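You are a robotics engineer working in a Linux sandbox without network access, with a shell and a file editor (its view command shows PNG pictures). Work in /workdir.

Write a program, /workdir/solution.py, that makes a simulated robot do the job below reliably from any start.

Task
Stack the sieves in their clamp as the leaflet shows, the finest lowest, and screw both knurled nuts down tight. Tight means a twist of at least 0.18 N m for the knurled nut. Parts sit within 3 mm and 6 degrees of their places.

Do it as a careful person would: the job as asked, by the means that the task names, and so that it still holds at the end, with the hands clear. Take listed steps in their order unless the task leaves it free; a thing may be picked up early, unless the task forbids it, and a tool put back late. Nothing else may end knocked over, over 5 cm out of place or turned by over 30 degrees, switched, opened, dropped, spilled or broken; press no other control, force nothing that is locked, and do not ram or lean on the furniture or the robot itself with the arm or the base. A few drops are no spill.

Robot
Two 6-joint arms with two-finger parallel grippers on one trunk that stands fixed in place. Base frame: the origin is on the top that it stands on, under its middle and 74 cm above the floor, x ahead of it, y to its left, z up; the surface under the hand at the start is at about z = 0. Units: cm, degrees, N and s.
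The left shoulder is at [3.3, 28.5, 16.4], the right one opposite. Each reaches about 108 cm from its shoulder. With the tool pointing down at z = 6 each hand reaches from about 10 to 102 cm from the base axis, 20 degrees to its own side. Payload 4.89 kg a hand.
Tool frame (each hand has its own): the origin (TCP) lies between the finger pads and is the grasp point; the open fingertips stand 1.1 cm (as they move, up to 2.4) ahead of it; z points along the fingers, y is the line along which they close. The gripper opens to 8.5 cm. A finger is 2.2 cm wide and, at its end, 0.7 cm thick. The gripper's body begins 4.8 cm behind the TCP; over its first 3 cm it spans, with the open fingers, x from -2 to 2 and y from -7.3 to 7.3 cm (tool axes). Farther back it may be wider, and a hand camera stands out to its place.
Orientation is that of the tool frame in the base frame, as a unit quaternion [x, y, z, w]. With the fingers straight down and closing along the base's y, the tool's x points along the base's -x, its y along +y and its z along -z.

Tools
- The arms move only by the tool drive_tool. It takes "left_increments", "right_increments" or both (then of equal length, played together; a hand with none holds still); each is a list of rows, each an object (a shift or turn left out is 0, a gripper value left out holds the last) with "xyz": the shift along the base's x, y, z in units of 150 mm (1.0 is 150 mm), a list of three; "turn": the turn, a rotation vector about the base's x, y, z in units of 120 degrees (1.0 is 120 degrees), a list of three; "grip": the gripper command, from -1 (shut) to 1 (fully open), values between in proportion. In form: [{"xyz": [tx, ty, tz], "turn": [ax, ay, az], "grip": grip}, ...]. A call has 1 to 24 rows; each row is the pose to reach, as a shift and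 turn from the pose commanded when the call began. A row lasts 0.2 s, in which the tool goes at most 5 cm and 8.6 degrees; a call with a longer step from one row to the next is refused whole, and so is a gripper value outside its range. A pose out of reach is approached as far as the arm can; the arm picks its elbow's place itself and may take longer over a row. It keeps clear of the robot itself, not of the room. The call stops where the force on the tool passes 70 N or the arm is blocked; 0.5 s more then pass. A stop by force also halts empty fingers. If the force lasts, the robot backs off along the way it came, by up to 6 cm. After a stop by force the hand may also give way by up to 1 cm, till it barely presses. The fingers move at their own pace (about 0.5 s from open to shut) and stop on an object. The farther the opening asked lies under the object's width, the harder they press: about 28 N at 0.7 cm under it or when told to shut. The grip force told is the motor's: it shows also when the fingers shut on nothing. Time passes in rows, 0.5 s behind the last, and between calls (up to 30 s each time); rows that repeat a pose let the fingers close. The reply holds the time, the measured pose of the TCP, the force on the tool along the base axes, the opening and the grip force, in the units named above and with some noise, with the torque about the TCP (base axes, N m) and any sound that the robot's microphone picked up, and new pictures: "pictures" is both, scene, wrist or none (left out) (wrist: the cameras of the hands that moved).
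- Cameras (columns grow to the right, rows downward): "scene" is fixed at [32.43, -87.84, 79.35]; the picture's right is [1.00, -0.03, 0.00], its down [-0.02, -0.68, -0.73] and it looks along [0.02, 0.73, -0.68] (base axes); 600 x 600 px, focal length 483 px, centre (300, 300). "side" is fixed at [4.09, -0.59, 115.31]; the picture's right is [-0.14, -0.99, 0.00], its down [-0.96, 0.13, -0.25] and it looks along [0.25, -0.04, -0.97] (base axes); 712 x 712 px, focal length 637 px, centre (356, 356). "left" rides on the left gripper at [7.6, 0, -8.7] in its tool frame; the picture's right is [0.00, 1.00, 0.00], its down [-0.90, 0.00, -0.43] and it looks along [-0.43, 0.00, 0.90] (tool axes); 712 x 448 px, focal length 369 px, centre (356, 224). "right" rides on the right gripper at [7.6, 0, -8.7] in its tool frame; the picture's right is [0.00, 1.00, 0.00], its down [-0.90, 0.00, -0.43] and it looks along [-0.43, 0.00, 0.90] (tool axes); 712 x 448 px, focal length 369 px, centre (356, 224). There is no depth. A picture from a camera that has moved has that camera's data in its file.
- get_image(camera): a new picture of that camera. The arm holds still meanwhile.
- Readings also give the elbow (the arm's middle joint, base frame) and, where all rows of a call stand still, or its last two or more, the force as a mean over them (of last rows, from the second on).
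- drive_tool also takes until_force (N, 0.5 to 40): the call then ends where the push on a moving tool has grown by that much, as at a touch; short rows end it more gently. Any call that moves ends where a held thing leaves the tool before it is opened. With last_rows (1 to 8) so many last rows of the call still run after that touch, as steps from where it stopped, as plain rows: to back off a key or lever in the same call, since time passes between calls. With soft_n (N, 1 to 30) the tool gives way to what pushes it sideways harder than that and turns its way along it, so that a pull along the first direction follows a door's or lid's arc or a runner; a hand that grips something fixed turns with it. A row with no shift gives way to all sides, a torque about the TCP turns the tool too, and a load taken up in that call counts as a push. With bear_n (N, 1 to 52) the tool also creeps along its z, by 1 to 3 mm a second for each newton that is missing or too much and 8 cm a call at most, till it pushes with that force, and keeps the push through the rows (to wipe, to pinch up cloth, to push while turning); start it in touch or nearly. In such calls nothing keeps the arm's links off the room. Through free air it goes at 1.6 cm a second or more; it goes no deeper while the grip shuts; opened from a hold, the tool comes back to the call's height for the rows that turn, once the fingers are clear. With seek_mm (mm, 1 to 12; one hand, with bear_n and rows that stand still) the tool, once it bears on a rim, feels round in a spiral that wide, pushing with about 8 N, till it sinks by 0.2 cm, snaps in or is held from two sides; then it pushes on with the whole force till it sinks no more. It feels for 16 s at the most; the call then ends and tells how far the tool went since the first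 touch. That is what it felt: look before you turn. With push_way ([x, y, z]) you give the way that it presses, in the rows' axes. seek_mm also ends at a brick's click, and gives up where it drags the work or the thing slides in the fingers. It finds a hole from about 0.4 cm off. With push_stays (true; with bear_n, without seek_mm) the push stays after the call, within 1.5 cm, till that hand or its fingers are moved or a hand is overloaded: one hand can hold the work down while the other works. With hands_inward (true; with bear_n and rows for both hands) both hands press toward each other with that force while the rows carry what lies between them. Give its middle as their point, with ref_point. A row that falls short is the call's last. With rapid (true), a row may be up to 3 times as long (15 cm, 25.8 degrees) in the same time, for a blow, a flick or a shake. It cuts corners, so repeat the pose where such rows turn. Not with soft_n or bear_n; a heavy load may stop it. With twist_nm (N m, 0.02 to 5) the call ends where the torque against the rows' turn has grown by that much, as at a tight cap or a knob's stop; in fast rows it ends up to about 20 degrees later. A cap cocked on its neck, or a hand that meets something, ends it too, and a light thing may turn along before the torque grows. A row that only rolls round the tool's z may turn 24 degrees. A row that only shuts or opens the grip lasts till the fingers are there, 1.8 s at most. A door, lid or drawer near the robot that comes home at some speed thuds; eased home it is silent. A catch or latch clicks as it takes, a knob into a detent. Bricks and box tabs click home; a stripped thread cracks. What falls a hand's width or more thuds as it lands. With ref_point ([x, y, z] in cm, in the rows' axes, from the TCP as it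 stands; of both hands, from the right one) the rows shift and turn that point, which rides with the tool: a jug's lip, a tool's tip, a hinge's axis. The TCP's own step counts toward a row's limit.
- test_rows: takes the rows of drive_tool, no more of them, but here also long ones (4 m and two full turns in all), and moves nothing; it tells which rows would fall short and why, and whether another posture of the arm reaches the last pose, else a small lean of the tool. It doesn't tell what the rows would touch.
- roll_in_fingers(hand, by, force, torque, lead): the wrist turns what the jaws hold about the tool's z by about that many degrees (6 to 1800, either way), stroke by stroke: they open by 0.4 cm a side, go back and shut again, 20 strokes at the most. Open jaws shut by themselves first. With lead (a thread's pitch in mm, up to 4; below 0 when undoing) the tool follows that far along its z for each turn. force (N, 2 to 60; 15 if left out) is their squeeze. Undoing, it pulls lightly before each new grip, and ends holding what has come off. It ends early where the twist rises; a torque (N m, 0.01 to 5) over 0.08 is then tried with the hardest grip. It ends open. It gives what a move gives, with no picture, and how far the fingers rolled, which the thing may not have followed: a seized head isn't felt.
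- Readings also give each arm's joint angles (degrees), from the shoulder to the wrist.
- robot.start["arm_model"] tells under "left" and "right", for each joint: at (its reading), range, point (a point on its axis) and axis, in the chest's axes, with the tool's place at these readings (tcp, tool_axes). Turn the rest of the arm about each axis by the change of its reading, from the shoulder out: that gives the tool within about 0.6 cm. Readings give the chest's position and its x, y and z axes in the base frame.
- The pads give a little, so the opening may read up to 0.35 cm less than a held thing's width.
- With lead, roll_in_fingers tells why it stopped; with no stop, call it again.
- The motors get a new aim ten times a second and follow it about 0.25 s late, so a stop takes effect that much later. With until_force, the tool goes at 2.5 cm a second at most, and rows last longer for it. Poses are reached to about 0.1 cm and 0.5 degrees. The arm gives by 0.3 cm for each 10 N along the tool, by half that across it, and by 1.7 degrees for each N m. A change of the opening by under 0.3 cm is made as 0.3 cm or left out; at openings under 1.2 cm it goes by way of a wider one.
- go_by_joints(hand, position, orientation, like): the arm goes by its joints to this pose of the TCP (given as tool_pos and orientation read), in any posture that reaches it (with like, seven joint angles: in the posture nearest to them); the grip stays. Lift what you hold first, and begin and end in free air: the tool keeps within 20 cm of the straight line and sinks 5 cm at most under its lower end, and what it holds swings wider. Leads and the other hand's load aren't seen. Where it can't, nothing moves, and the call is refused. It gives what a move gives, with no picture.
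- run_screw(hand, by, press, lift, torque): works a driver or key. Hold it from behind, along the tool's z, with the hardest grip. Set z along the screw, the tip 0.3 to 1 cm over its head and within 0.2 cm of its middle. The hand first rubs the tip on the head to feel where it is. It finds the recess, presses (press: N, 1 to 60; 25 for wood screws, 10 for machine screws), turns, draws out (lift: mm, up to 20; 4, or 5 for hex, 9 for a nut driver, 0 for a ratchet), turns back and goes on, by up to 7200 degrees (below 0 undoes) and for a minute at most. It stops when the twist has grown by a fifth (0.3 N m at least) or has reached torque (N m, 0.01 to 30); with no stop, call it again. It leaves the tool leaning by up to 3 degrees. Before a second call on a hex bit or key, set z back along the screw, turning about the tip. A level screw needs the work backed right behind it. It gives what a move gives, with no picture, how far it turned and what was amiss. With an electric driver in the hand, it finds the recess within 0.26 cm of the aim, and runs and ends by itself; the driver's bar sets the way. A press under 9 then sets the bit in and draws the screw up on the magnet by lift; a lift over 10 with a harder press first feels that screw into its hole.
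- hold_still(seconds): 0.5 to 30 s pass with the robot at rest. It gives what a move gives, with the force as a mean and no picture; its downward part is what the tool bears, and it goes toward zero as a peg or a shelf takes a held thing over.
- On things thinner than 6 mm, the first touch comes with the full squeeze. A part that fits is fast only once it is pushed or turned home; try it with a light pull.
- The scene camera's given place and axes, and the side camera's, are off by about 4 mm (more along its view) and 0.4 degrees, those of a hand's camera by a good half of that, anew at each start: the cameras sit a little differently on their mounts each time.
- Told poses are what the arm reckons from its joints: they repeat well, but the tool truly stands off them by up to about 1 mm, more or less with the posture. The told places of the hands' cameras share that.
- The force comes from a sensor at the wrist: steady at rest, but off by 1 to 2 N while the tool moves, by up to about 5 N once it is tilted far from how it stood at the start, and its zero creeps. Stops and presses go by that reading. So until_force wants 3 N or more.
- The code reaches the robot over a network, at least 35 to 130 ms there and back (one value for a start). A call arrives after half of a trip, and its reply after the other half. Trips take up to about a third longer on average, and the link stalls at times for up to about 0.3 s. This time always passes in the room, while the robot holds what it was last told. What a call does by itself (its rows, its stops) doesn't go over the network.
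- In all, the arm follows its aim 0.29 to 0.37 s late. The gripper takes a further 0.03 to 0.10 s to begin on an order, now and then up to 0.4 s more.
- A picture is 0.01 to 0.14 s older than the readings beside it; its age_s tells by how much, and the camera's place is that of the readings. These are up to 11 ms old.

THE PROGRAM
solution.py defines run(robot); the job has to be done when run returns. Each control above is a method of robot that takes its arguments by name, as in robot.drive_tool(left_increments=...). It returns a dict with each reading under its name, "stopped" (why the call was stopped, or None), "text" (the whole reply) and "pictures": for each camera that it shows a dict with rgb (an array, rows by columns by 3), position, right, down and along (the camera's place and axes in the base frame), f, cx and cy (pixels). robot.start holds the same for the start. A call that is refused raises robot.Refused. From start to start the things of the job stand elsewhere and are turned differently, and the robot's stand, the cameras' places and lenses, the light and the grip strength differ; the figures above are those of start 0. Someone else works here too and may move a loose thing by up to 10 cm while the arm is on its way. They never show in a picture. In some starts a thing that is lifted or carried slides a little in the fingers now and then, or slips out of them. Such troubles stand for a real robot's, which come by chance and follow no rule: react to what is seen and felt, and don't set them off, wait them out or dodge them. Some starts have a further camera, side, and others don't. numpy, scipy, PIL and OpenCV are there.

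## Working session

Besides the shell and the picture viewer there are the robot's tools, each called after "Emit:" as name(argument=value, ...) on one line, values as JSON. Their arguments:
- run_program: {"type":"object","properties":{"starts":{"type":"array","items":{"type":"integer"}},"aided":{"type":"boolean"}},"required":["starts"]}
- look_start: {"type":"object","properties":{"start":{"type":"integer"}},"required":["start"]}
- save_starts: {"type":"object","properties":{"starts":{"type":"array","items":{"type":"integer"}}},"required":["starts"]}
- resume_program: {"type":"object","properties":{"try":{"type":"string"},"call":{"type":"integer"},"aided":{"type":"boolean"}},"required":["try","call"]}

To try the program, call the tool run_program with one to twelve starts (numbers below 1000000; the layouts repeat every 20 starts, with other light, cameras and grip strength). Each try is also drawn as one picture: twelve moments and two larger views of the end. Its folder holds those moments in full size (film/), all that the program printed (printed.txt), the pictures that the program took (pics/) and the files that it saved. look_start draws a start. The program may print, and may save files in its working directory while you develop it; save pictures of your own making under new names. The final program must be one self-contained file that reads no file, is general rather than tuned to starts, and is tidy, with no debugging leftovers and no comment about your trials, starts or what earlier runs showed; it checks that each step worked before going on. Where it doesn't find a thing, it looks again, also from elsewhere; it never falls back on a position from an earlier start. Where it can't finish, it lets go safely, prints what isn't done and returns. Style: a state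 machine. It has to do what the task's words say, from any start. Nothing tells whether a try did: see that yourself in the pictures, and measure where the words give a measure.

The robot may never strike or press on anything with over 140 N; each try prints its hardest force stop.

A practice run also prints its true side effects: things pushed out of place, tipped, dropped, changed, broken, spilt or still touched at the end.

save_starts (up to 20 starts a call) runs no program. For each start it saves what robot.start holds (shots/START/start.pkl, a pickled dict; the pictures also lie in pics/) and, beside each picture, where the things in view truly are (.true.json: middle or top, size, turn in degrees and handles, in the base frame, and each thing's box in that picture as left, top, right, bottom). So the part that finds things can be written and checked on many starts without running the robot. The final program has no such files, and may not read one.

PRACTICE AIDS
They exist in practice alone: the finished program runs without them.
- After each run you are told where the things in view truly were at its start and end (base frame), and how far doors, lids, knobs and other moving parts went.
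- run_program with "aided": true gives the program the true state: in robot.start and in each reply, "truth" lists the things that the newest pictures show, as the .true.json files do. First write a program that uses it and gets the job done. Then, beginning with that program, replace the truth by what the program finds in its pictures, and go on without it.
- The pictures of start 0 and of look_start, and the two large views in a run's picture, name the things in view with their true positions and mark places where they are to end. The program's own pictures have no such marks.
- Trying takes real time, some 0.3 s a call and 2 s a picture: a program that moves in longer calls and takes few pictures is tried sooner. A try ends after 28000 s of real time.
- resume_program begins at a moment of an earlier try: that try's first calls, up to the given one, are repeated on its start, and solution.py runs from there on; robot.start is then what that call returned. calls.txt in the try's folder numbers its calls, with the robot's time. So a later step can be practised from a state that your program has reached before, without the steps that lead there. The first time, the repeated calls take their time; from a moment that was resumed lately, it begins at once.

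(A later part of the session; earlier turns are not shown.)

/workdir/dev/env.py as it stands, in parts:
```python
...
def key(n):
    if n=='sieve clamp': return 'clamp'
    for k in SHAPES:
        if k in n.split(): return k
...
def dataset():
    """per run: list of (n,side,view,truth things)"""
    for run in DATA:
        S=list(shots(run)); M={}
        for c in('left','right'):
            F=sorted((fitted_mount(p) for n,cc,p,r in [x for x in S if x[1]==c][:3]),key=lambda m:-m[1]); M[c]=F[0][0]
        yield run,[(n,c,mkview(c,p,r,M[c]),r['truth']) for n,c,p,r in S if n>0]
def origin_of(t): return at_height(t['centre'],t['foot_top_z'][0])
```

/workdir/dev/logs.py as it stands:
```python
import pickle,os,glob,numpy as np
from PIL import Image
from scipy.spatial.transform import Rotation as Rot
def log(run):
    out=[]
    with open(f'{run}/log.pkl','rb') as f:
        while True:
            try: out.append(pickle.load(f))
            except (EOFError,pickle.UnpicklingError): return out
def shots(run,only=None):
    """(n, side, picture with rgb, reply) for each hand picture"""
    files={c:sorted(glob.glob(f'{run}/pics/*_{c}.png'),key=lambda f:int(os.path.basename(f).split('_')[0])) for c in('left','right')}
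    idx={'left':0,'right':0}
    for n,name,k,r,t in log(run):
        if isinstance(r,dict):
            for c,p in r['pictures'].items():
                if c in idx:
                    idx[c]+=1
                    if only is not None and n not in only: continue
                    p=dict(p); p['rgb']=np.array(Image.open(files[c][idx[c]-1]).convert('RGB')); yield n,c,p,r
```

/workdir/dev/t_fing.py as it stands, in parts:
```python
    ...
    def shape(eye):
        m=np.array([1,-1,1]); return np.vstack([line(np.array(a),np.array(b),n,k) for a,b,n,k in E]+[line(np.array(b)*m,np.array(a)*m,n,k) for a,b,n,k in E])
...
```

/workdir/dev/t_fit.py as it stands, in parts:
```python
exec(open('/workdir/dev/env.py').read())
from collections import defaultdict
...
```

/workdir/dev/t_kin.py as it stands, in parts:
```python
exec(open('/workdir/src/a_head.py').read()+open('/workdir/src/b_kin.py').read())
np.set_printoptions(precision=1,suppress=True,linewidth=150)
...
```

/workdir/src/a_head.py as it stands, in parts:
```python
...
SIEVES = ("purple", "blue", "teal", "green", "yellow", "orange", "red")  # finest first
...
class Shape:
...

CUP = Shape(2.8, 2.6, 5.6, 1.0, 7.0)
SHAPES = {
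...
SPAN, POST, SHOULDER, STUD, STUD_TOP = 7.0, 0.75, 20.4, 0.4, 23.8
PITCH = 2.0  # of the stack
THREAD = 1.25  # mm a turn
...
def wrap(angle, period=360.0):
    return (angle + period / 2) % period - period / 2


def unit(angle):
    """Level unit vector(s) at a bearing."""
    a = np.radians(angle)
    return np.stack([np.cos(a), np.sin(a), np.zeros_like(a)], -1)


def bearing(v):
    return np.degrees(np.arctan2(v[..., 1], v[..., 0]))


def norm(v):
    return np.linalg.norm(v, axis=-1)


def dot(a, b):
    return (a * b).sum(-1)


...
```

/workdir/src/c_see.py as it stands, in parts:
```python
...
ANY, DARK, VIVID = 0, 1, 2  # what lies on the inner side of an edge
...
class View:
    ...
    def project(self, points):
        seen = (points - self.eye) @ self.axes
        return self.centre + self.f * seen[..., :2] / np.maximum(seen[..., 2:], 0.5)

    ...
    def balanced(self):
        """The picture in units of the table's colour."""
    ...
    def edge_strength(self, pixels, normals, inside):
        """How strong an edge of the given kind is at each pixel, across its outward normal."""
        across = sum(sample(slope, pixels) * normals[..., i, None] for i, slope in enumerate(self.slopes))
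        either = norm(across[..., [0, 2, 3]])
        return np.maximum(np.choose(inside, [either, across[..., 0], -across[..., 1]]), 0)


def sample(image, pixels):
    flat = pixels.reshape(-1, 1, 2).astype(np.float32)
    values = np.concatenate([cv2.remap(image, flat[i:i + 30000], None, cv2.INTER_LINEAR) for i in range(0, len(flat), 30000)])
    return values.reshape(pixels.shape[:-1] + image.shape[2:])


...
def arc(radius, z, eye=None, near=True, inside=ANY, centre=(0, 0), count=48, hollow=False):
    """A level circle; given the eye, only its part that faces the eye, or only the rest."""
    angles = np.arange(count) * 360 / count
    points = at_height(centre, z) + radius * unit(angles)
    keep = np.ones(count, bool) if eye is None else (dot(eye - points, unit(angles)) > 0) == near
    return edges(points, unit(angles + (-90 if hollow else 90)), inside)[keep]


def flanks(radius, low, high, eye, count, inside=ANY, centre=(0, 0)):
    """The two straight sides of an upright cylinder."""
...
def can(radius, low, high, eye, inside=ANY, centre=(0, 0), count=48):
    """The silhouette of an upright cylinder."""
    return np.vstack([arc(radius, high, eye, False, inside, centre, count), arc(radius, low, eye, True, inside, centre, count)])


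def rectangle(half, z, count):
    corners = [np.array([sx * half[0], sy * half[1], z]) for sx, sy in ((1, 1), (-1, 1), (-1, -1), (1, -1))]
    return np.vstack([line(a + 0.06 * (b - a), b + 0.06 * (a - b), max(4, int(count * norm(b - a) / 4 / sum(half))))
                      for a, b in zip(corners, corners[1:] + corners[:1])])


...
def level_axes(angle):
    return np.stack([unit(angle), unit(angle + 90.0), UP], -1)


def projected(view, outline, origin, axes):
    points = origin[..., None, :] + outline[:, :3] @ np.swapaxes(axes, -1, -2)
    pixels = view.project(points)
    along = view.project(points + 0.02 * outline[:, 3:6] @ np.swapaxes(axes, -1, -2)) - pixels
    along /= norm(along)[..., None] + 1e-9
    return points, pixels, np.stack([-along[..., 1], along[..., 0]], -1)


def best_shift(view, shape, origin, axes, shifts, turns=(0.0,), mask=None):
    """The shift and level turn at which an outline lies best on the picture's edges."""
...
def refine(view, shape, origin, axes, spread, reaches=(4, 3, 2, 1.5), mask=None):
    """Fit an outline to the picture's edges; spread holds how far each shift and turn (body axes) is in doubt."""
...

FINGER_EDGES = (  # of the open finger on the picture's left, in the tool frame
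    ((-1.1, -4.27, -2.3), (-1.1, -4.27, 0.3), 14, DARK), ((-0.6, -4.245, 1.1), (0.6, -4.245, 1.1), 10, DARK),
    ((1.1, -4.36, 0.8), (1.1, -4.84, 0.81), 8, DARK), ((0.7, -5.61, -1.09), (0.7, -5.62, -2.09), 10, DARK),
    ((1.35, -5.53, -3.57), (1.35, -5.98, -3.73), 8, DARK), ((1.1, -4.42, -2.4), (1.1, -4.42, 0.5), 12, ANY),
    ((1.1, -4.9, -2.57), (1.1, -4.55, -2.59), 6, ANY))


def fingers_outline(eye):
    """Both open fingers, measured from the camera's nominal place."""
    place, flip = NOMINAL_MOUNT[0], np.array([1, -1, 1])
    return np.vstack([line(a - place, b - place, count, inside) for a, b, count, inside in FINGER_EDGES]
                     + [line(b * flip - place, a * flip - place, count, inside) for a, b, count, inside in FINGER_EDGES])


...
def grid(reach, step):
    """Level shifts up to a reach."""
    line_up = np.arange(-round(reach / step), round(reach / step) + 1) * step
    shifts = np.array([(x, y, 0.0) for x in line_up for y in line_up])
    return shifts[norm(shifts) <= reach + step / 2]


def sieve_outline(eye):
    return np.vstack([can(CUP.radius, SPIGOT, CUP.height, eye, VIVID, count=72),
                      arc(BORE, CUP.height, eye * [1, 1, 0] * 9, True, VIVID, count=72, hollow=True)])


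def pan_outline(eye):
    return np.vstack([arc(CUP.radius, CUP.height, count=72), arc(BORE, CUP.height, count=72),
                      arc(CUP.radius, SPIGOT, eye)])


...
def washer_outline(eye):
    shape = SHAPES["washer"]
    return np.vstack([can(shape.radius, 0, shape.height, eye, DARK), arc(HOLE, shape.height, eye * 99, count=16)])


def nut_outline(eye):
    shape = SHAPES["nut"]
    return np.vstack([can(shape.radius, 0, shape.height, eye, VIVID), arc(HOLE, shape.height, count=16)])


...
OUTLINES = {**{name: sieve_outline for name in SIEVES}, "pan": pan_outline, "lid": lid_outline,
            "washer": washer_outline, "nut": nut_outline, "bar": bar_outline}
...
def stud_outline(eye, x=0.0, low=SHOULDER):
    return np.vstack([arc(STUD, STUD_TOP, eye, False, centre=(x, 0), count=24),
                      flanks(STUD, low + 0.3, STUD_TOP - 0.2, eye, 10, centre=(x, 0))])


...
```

View /workdir/pics/m.png

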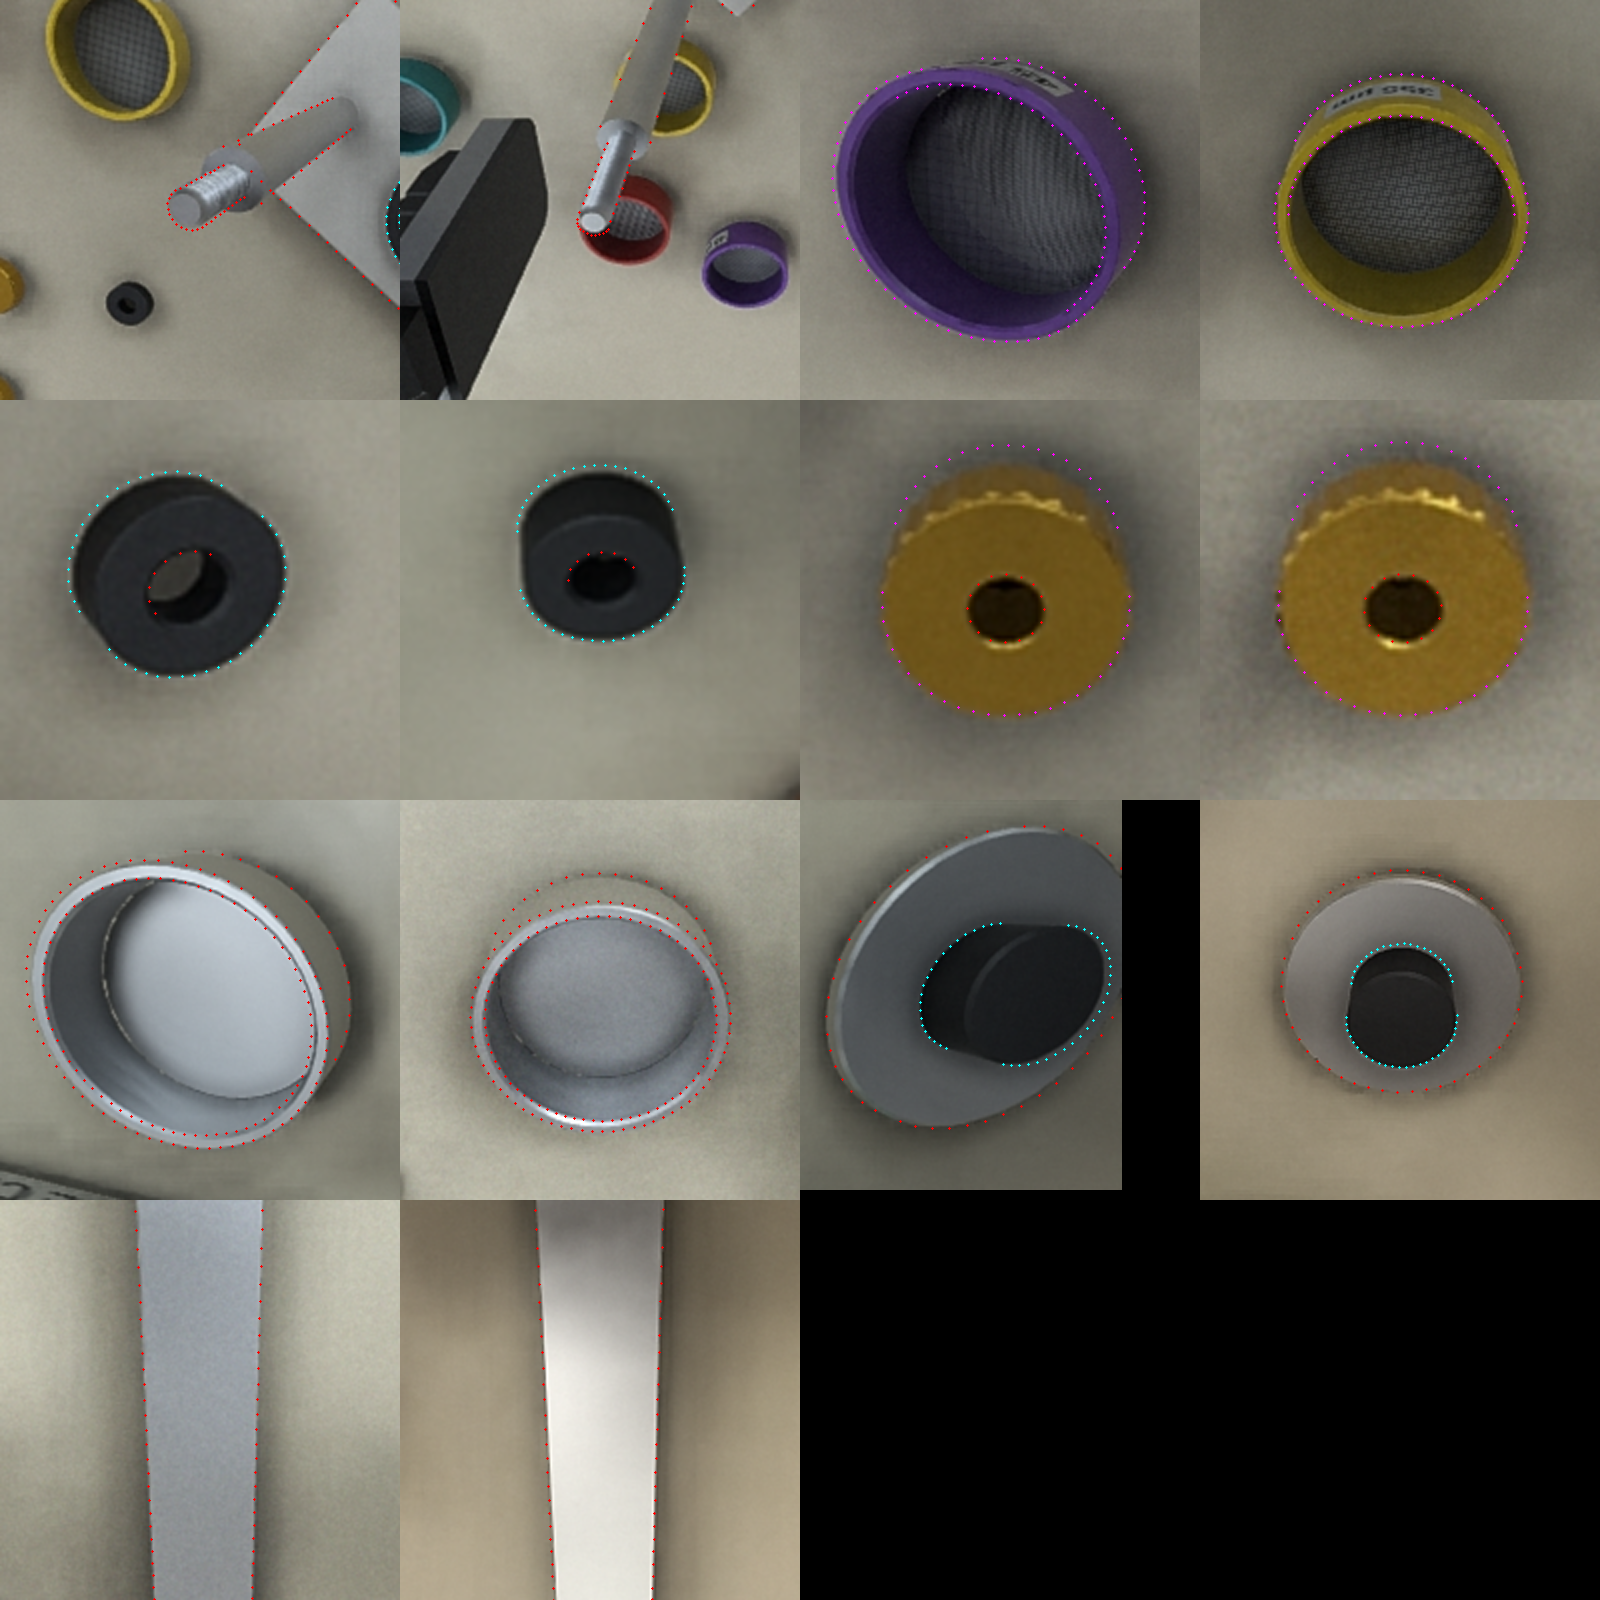

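```bash
cd /workdir; cat > dev/t_dim.py <<'EOF'
exec(open('/workdir/dev/env.py').read())
from collections import defaultdict
D=defaultdict(list)
for run,V in dataset():
    for n,c,v,T in V:
        for t in T:
            k=key(t['name'])
            if k is None: continue
            o=origin_of(t); d=norm(v.eye-o)
            if k!='clamp' and d>26 or k=='clamp' and v.tcp[2]>30 or k=='clamp' and norm((v.tcp-o)[:2])>1: continue
            D['sieve' if k in SIEVES else k].append((v,o,level_axes(t['yaw'])))
            v.slopes
    if len(D['clamp'])>=32: break
G={'sieve':(dict(R=2.76,lo=.65,hi=2.6,B=2.52),lambda p,e:[can(p['R'],p['lo'],p['hi'],e,VIVID,count=72),arc(p['B'],p['hi'],e*[9,9,0],True,VIVID,count=72,hollow=True)]),
'pan':(dict(R=2.75,hi=2.6,B=2.53,lo=.6),lambda p,e:[arc(p['R'],p['hi'],count=72),arc(p['B'],p['hi'],count=72),arc(p['R'],p['lo'],e)]),
'lid':(dict(R=2.77,lo=.65,t=1.,K=1.18,hi=2.4),lambda p,e:[can(p['R'],p['lo'],p['t'],e),can(p['K'],p['t'],p['hi'],e,DARK)]),
'washer':(dict(R=1.07,lo=0.05,hi=1.,H=.45),lambda p,e:[can(p['R'],p['lo'],p['hi'],e,DARK),arc(p['H'],p['hi'],e*99,count=16)]),
'nut':(dict(R=1.43,lo=0.5,hi=1.6,H=.42),lambda p,e:[can(p['R'],p['lo'],p['hi'],e,VIVID),arc(p['H'],p['hi'],count=16)]),
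'bar':(dict(L=8.48,W=1.28,hi=1.4,H=.46,S=7.),lambda p,e:[rectangle((p['L'],p['W']),p['hi'],90)]+[arc(p['H'],p['hi'],centre=(x,0),count=20) for x in(p['S'],-p['S'])]),
'clamp':(dict(RO=3.1,RI=2.5,rt=2.5,bt=1.9,L=9.5,W=5.,P=.75,S=.38,st=23.75,sp=7.),lambda p,e:[can(p['RO'],p['bt'],p['rt'],e,DARK),arc(p['RI'],p['rt'],e,True,DARK,hollow=True),arc(p['RI'],p['bt'],e,False,DARK,hollow=True),rectangle((p['L'],p['W']),p['bt'],90)]+[np.vstack([flanks(p['P'],3,20,e,14,centre=(x,0)),arc(p['S'],p['st'],e,False,centre=(x,0),count=24),flanks(p['S'],20.8,23.5,e,10,centre=(x,0))]) for x in(p['sp'],-p['sp'])])}
for k,(p,fn) in G.items():
    for it in range(4):
        A=[];b=[];W=[];E=[]
        for v,o,ax in D[k]:
            sh=lambda e:np.vstack(fn(p,e))
            o2,a2=best_shift(v,sh,o,ax,grid(0.4,0.1)); f=refine(v,sh,o2,a2,(.5,.5,0,0,0,3 if k in('bar','clamp') else 0),(3,2,1.5))
            if f.in_view<.7: continue
            E.append([*((f.origin-o)@v.tool)[:2],f.found])
            e=(v.eye-f.origin)@f.axes; O=sh(e); P,px,nr=projected(v,O,f.origin,f.axes)
            st=np.arange(-2.5,2.51,.25); pr=v.edge_strength(px[:,None]+st[:,None]*nr[:,None],nr[:,None],O[:,6:].astype(int))
            pr=cv2.GaussianBlur(pr.astype(np.float32),(9,1),1.8,borderType=cv2.BORDER_REPLICATE); i=pr.argmax(1); w=(i>0)*(i<len(st)-1)*pr.max(1)/(pr.max(1)+4)*sample(v.open_to_view,px)
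            J=[]
            for q in p:
                O2=np.vstack(fn({**p,q:p[q]+1e-5},e)); 
                J.append(dot(projected(v,O2,f.origin,f.axes)[1]-px,nr)*1e5 if len(O2)==len(O) else 0*w)
            J=np.array(J).T; K=np.stack([dot(v.project(P+1e-4*a)-px,nr)*1e4 for a in np.eye(3)[:2]],1)
            w=np.sqrt(w/(1+(st[i]/1.0)**2)); J=J*w[:,None]; K=K*w[:,None]; r=st[i]*w
            Q=np.linalg.solve(K.T@K+np.eye(2)/0.12**2,K.T)
            A.append(J-K@(Q@J)); b.append(r-K@(Q@r))
        A=np.vstack(A); b=np.concatenate(b); lam=np.eye(len(p))*np.array([(1e6 if q in('hi',) else 300) for q in p])
        d=np.linalg.solve(A.T@A+lam,A.T@b)
        for q,x in zip(p,d): p[q]=round(float(p[q]+x),3)
    E=np.array(E); print(k,len(E),p,np.median(E,0),E.std(0))
EOF
time python3 dev/t_dim.py
```

```text
sieve 54 {'R': 2.769, 'lo': 0.657, 'hi': 2.6, 'B': 2.459} [ 0.05 -0.01  0.91] [0.06 0.07 0.08]
pan 10 {'R': 2.757, 'hi': 2.6, 'B': 2.542, 'lo': 0.642} [ 0.03 -0.02  0.78] [0.03 0.06 0.08]
lid 7 {'R': 2.713, 'lo': 0.614, 't': 1.086, 'K': 1.178, 'hi': 2.4} [0.04 0.01 0.92] [0.05 0.08 0.03]
washer 25 {'R': 1.089, 'lo': 0.11, 'hi': 1.0, 'H': 0.458} [0.02 0.   0.98] [0.06 0.05 0.03]
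nut 22 {'R': 1.431, 'lo': 0.603, 'hi': 1.6, 'H': 0.422} [ 0.04 -0.01  0.95] [0.08 0.06 0.1 ]
bar 4 {'L': 8.46, 'W': 1.279, 'hi': 1.4, 'H': 0.462, 'S': 6.98} [0.   0.04 0.99] [0.02 0.04 0.01]
clamp 32 {'RO': 3.057, 'RI': 2.512, 'rt': 2.611, 'bt': 1.777, 'L': 9.462, 'W': 4.976, 'P': 0.738, 'S': 0.373, 'st': 23.698, 'sp': 6.995} [-0.01  0.01  0.87] [0.08 0.07 0.05]
real	0m14.494s
user	0m12.715s
sys	0m1.960s
```

```bash
cd /workdir; python3 - <<'EOF'
s=open('src/a_head.py').read()
a=s.index('CUP = Shape'); b=s.index('PITCH = 2.0')
s=s[:a]+'''CUP = Shape(2.77, 2.6, 5.6, 1.0, 7.0)
SHAPES = {
    **{name: CUP for name in ("pan",) + SIEVES},
    "lid": Shape(2.73, 2.4, 2.4, 1.3, 4.2),
    "bar": Shape(1.28, 1.4, 2.6, 0.3, 4.4),
    "washer": Shape(1.09, 1.0, 2.2, 0.25, 3.8),
    "nut": Shape(1.43, 1.6, 2.9, 0.35, 4.5),
}
BORE, SPIGOT, LID_TOP, KNOB = 2.5, 0.63, 1.07, 1.18
BAR_HALF, HOLE, COLLAR = 8.47, 0.45, 0.6
BASE_HALF, BASE_TOP, RING, RING_TOP, FLOOR = (9.47, 4.98), 1.8, 3.06, 2.6, 1.9
SPAN, POST, SHOULDER, STUD, STUD_TOP = 7.0, 0.74, 20.4, 0.375, 23.8
'''+s[b:]
open('src/a_head.py','w').write(s)
s=open('src/c_see.py').read()
a=s.index('FINGER_EDGES = '); b=s.index('def fingers_outline')
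s=s[:a]+'''FINGER_EDGES = (  # of the open finger on the picture's left, in the tool frame
    ((-1.07, -4.27, -2.4), (-1.07, -4.27, 0.2), 14, DARK), ((-0.57, -4.245, 1.0), (0.63, -4.245, 1.0), 10, DARK),
    ((1.13, -4.36, 0.7), (1.13, -4.84, 0.71), 8, DARK), ((0.73, -5.61, -1.19), (0.73, -5.62, -2.19), 10, DARK),
    ((1.38, -5.53, -3.67), (1.38, -5.98, -3.83), 8, DARK), ((1.13, -4.42, -2.5), (1.13, -4.42, 0.4), 12, ANY),
    ((1.13, -4.9, -2.67), (1.13, -4.55, -2.69), 6, ANY))


'''+s[b:]
s=s.replace("can(shape.radius, 0, shape.height, eye, DARK)","can(shape.radius, 0.1, shape.height, eye, DARK)")
s=s.replace("can(shape.radius, 0, shape.height, eye, VIVID), arc(HOLE, shape.height, count=16)","can(shape.radius, COLLAR, shape.height, eye, VIVID), arc(HOLE - 0.03, shape.height, count=16)")
s=s.replace("arc(BORE, CUP.height, eye * [1, 1, 0] * 9, True, VIVID, count=72, hollow=True)","arc(BORE - 0.03, CUP.height, 9 * eye, True, VIVID, count=72, hollow=True)")
s=s.replace("arc(BORE, CUP.height, count=72),","arc(BORE + 0.04, CUP.height, count=72),")
s=s.replace("arc(STUD, STUD_TOP, eye, False","arc(STUD, STUD_TOP - 0.1, eye, False")
open('src/c_see.py','w').write(s)
EOF
python3 dev/t_fit.py; cat > dev/t_col.py <<'EOF'
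exec(open('/workdir/dev/env.py').read())
from collections import defaultdict
R=defaultdict(list)
for run,V in dataset():
    for n,c,v,T in V:
        for t in T:
            k=key(t['name'])
            if k is None: continue
            o=origin_of(t); sh=ring_outline if k=='clamp' else OUTLINES[k]; ax=level_axes(t['yaw'])
            o2,ax=best_shift(v,sh,o,ax,grid(0.4,0.1)); f=refine(v,sh,o2,ax,(.5,.5,0,0,0,0))
            if f.in_view<0.9: continue
            far='far' if norm(v.eye-o)>30 else 'near'
            def rec(name,r,z):
                px=v.project(f.origin+arc(r,z)[:,:3]); ti=np.median(sample(v.tint,px),0); R[name,far].append([bearing(ti),norm(ti),np.median(sample(v.balanced,px).mean(-1)),f.found])
            if k in SIEVES or k=='pan': rec(k,2.63,2.6)
            if k=='pan': rec('panin',1.5,2.6)
            if k=='nut': rec(k,1.0,1.6)
            if k=='washer': rec(k,.8,1.0)
            if k=='lid': rec('knob',.7,2.4); rec('lid',2.2,1.05)
            if k=='clamp': rec('ring',2.78,2.6); rec('base',4,1.8)
            if k=='bar': rec('bar',.7,1.4)
for k in sorted(R):
    r=np.array(R[k]); m=bearing(unit(r[:,0]).mean(0)); r[:,0]=m+wrap(r[:,0]-m); q=np.quantile(r,[0,.05,.5,.95,1],axis=0)
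    print(k,len(r),'hue',q[:,0].round(),'sat',q[:,1],'lum',q[[0,2,4],2],'found',q[:3,3])
EOF
python3 dev/t_col.py
```

```text
clamp 48 median [0.01 0.   0.05 0.86] sd [0.08 0.06 0.37 0.05] max [0.23 0.22] minfound [0.7  0.75 0.78]
sieve 54 median [0.02 0.01 0.   0.86] sd [0.05 0.04 0.   0.09] max [0.14 0.09] minfound [0.64 0.67 0.67]
washer 32 median [0.01 0.   0.   0.98] sd [0.06 0.04 0.   0.04] max [0.12 0.08] minfound [0.82 0.88 0.88]
nut 20 median [ 0.02 -0.01  0.    0.97] sd [0.05 0.03 0.   0.12] max [0.13 0.09] minfound [0.55 0.64 0.77]
pan 15 median [ 0.03 -0.02  0.    0.72] sd [0.03 0.04 0.   0.08] max [0.07 0.1 ] minfound [0.57 0.64 0.64]
lid 8 median [0.03 0.03 0.   0.81] sd [0.05 0.04 0.   0.04] max [0.13 0.09] minfound [0.73 0.8  0.81]
bar 4 median [-0.01 -0.01  0.39  0.91] sd [0.02 0.04 0.23 0.02] max [0.06 0.05] minfound [0.91 0.91 0.91]
('bar', 'far') 57 hue [-113. -107. -105. -101. -100.] sat [0.05 0.05 0.06 0.07 0.08] lum [0.72 0.9  1.55] found [0.66 0.71 0.91]
('bar', 'near') 4 hue [-107. -107. -104. -103. -103.] sat [0.06 0.06 0.07 0.08 0.08] lum [0.87 1.58 1.68] found [0.68 0.69 0.77]
('base', 'far') 94 hue [-110. -108. -106. -103.  -98.] sat [0.03 0.04 0.04 0.05 0.05] lum [0.83 1.01 1.18] found [0.41 0.59 1.  ]
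('blue', 'far') 35 hue [-105. -105. -104. -102. -101.] sat [0.21 0.24 0.29 0.32 0.33] lum [0.43 0.55 0.67] found [0.45 0.52 0.72]
('blue', 'near') 3 hue [-105. -105. -105. -104. -104.] sat [0.37 0.37 0.38 0.39 0.39] lum [0.51 0.61 0.61] found [0.88 0.88 0.92]
('green', 'far') 40 hue [169. 171. 173. 177. 178.] sat [0.13 0.13 0.18 0.22 0.22] lum [0.4  0.48 0.6 ] found [0.41 0.51 0.68]
('green', 'near') 7 hue [173. 173. 175. 177. 178.] sat [0.22 0.22 0.23 0.28 0.28] lum [0.38 0.5  0.63] found [0.75 0.75 0.83]
('knob', 'far') 27 hue [-108. -108. -104.  -96.  -95.] sat [0.04 0.05 0.06 0.08 0.08] lum [0.2  0.29 0.4 ] found [0.66 0.66 0.75]
('knob', 'near') 9 hue [-104. -104. -100.  -93.  -92.] sat [0.05 0.05 0.06 0.07 0.07] lum [0.17 0.23 0.28] found [0.73 0.76 0.81]
('lid', 'far') 27 hue [-110. -108. -106.  -99.  -97.] sat [0.04 0.04 0.07 0.08 0.08] lum [0.46 0.59 1.44] found [0.66 0.66 0.75]
('lid', 'near') 9 hue [-104. -103. -101.  -99.  -99.] sat [0.05 0.05 0.06 0.06 0.06] lum [0.44 0.76 0.85] found [0.73 0.76 0.81]
('nut', 'far') 157 hue [ 72.  73.  74.  80. 100.] sat [0.12 0.26 0.33 0.34 0.35] lum [0.44 0.59 1.3 ] found [0.41 0.53 0.94]
('nut', 'near') 34 hue [73. 73. 73. 74. 75.] sat [0.32 0.32 0.34 0.35 0.36] lum [0.48 0.52 0.67] found [0.64 0.75 0.95]
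('orange', 'far') 45 hue [47. 48. 52. 54. 54.] sat [0.18 0.19 0.25 0.29 0.31] lum [0.51 0.67 0.78] found [0.48 0.52 0.71]
('orange', 'near') 11 hue [52. 53. 55. 55. 55.] sat [0.28 0.3  0.36 0.38 0.38] lum [0.59 0.68 0.87] found [0.67 0.68 0.8 ]
('pan', 'far') 46 hue [-108. -108. -105. -101. -101.] sat [0.04 0.05 0.06 0.07 0.07] lum [0.7  0.85 1.31] found [0.39 0.44 0.72]
('pan', 'near') 15 hue [-107. -106. -103. -101. -101.] sat [0.05 0.06 0.06 0.07 0.07] lum [0.76 0.96 1.27] found [0.57 0.62 0.72]
('panin', 'far') 46 hue [-108. -108. -105. -101.  -99.] sat [0.01 0.06 0.07 0.07 0.08] lum [0.5  0.7  1.41] found [0.39 0.44 0.72]
('panin', 'near') 15 hue [-106. -106. -105. -101. -100.] sat [0.06 0.06 0.06 0.07 0.07] lum [0.62 0.71 1.17] found [0.57 0.62 0.72]
('purple', 'far') 62 hue [-77. -75. -73. -71. -70.] sat [0.14 0.15 0.18 0.23 0.24] lum [0.56 0.65 0.73] found [0.36 0.48 0.76]
('purple', 'near') 16 hue [-71. -71. -70. -69. -69.] sat [0.24 0.24 0.26 0.27 0.27] lum [0.51 0.57 0.71] found [0.67 0.8  0.89]
('red', 'far') 43 hue [-86.  24.  27.  29.  32.] sat [0.03 0.16 0.25 0.29 0.32] lum [0.34 0.52 0.61] found [0.22 0.38 0.65]
('red', 'near') 1 hue [28. 28. 28. 28. 28.] sat [0.38 0.38 0.38 0.38 0.38] lum [0.37 0.37 0.37] found [0.81 0.81 0.81]
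('ring', 'far') 94 hue [-110. -107. -104.  -98.  -87.] sat [0.03 0.05 0.06 0.07 0.07] lum [0.24 0.34 0.46] found [0.41 0.59 1.  ]
('teal', 'far') 32 hue [-140. -139. -136. -132. -131.] sat [0.13 0.14 0.19 0.22 0.24] lum [0.45 0.6  0.75] found [0.38 0.4  0.52]
('teal', 'near') 8 hue [-139. -139. -138. -137. -137.] sat [0.29 0.29 0.3  0.32 0.32] lum [0.45 0.55 0.62] found [0.73 0.77 0.92]
('washer', 'far') 159 hue [-126. -107. -103.  -98.  -90.] sat [0.   0.03 0.05 0.06 0.07] lum [0.21 0.34 0.74] found [0.12 0.59 0.98]
('washer', 'near') 40 hue [-108. -106. -103. -100.  -96.] sat [0.05 0.06 0.07 0.07 0.07] lum [0.21 0.3  0.5 ] found [0.82 0.88 0.98]
('yellow', 'far') 50 hue [ 80.  80.  82.  83. 240.] sat [0.11 0.14 0.19 0.27 0.29] lum [0.53 0.78 0.97] found [0.35 0.41 0.61]
('yellow', 'near') 7 hue [82. 82. 82. 83. 83.] sat [0.31 0.31 0.32 0.32 0.32] lum [0.71 0.75 0.79] found [0.64 0.66 0.7 ]
```

```bash
cd /workdir; python3 - <<'EOF'
exec(open('dev/env.py').read())
for run,V in dataset():
    for s in('left','right'):
        W=np.array([np.median(v.rgb.reshape(-1,3)/(v.balanced.reshape(-1,3)+1e-6),0) for n,c,v,T in V if c==s]); C=np.log(W/W.mean(1,keepdims=True))
        print(run[-7:],s,len(W),W.mean(0).round(),np.ptp(C,axis=0),W.mean(1).min().round(),W.mean(1).max().round(),end=' | ')
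    print()
EOF
```

```text
_start1 left 7 [144. 144. 130.] [0.02 0.01 0.01] 108.0 153.0 | _start1 right 7 [148. 145. 132.] [0.01 0.01 0.01] 119.0 161.0 | 
_start2 left 8 [173. 171. 156.] [0.01 0.   0.01] 151.0 182.0 | _start2 right 7 [166. 162. 149.] [0.01 0.   0.01] 149.0 172.0 | 
_start3 left 8 [159. 146. 120.] [0.01 0.01 0.01] 133.0 159.0 | _start3 right 7 [179. 160. 134.] [0.01 0.   0.02] 141.0 168.0 | 
_start8 left 8 [147. 136. 113.] [0.01 0.01 0.02] 118.0 144.0 | _start8 right 6 [143. 136. 117.] [0.01 0.01 0.01] 123.0 144.0 | 
start24 left 7 [141. 128. 108.] [0.01 0.01 0.01] 109.0 140.0 | start24 right 8 [130. 120. 101.] [0.01 0.01 0.01] 109.0 124.0 | 
start25 left 7 [201. 188. 166.] [0.01 0.   0.02] 152.0 199.0 | start25 right 7 [160. 156. 136.] [0.01 0.   0.01] 140.0 166.0 | 
start26 left 8 [164. 161. 145.] [0.01 0.   0.01] 141.0 171.0 | start26 right 8 [151. 147. 132.] [0.01 0.   0.01] 138.0 152.0 | 
start27 left 8 [149. 140. 119.] [0.01 0.01 0.02] 124.0 147.0 | start27 right 7 [151. 143. 125.] [0.01 0.01 0.01] 133.0 150.0 | 
start30 left 7 [137. 126.  99.] [0.01 0.01 0.01] 114.0 128.0 | start30 right 7 [146. 131. 105.] [0.02 0.01 0.02] 114.0 139.0 | 
start31 left 7 [166. 152. 128.] [0.01 0.01 0.02] 123.0 165.0 | start31 right 7 [163. 156. 135.] [0.01 0.01 0.01] 133.0 165.0 | 
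start35 left 8 [147. 133. 110.] [0.01 0.01 0.02] 112.0 145.0 | start35 right 6 [189. 157. 125.] [0.01 0.   0.02] 140.0 173.0 | 
start57 left 8 [159. 145. 120.] [0.01 0.   0.02] 125.0 152.0 | start57 right 7 [162. 151. 127.] [0.01 0.01 0.02] 133.0 155.0 | 
```

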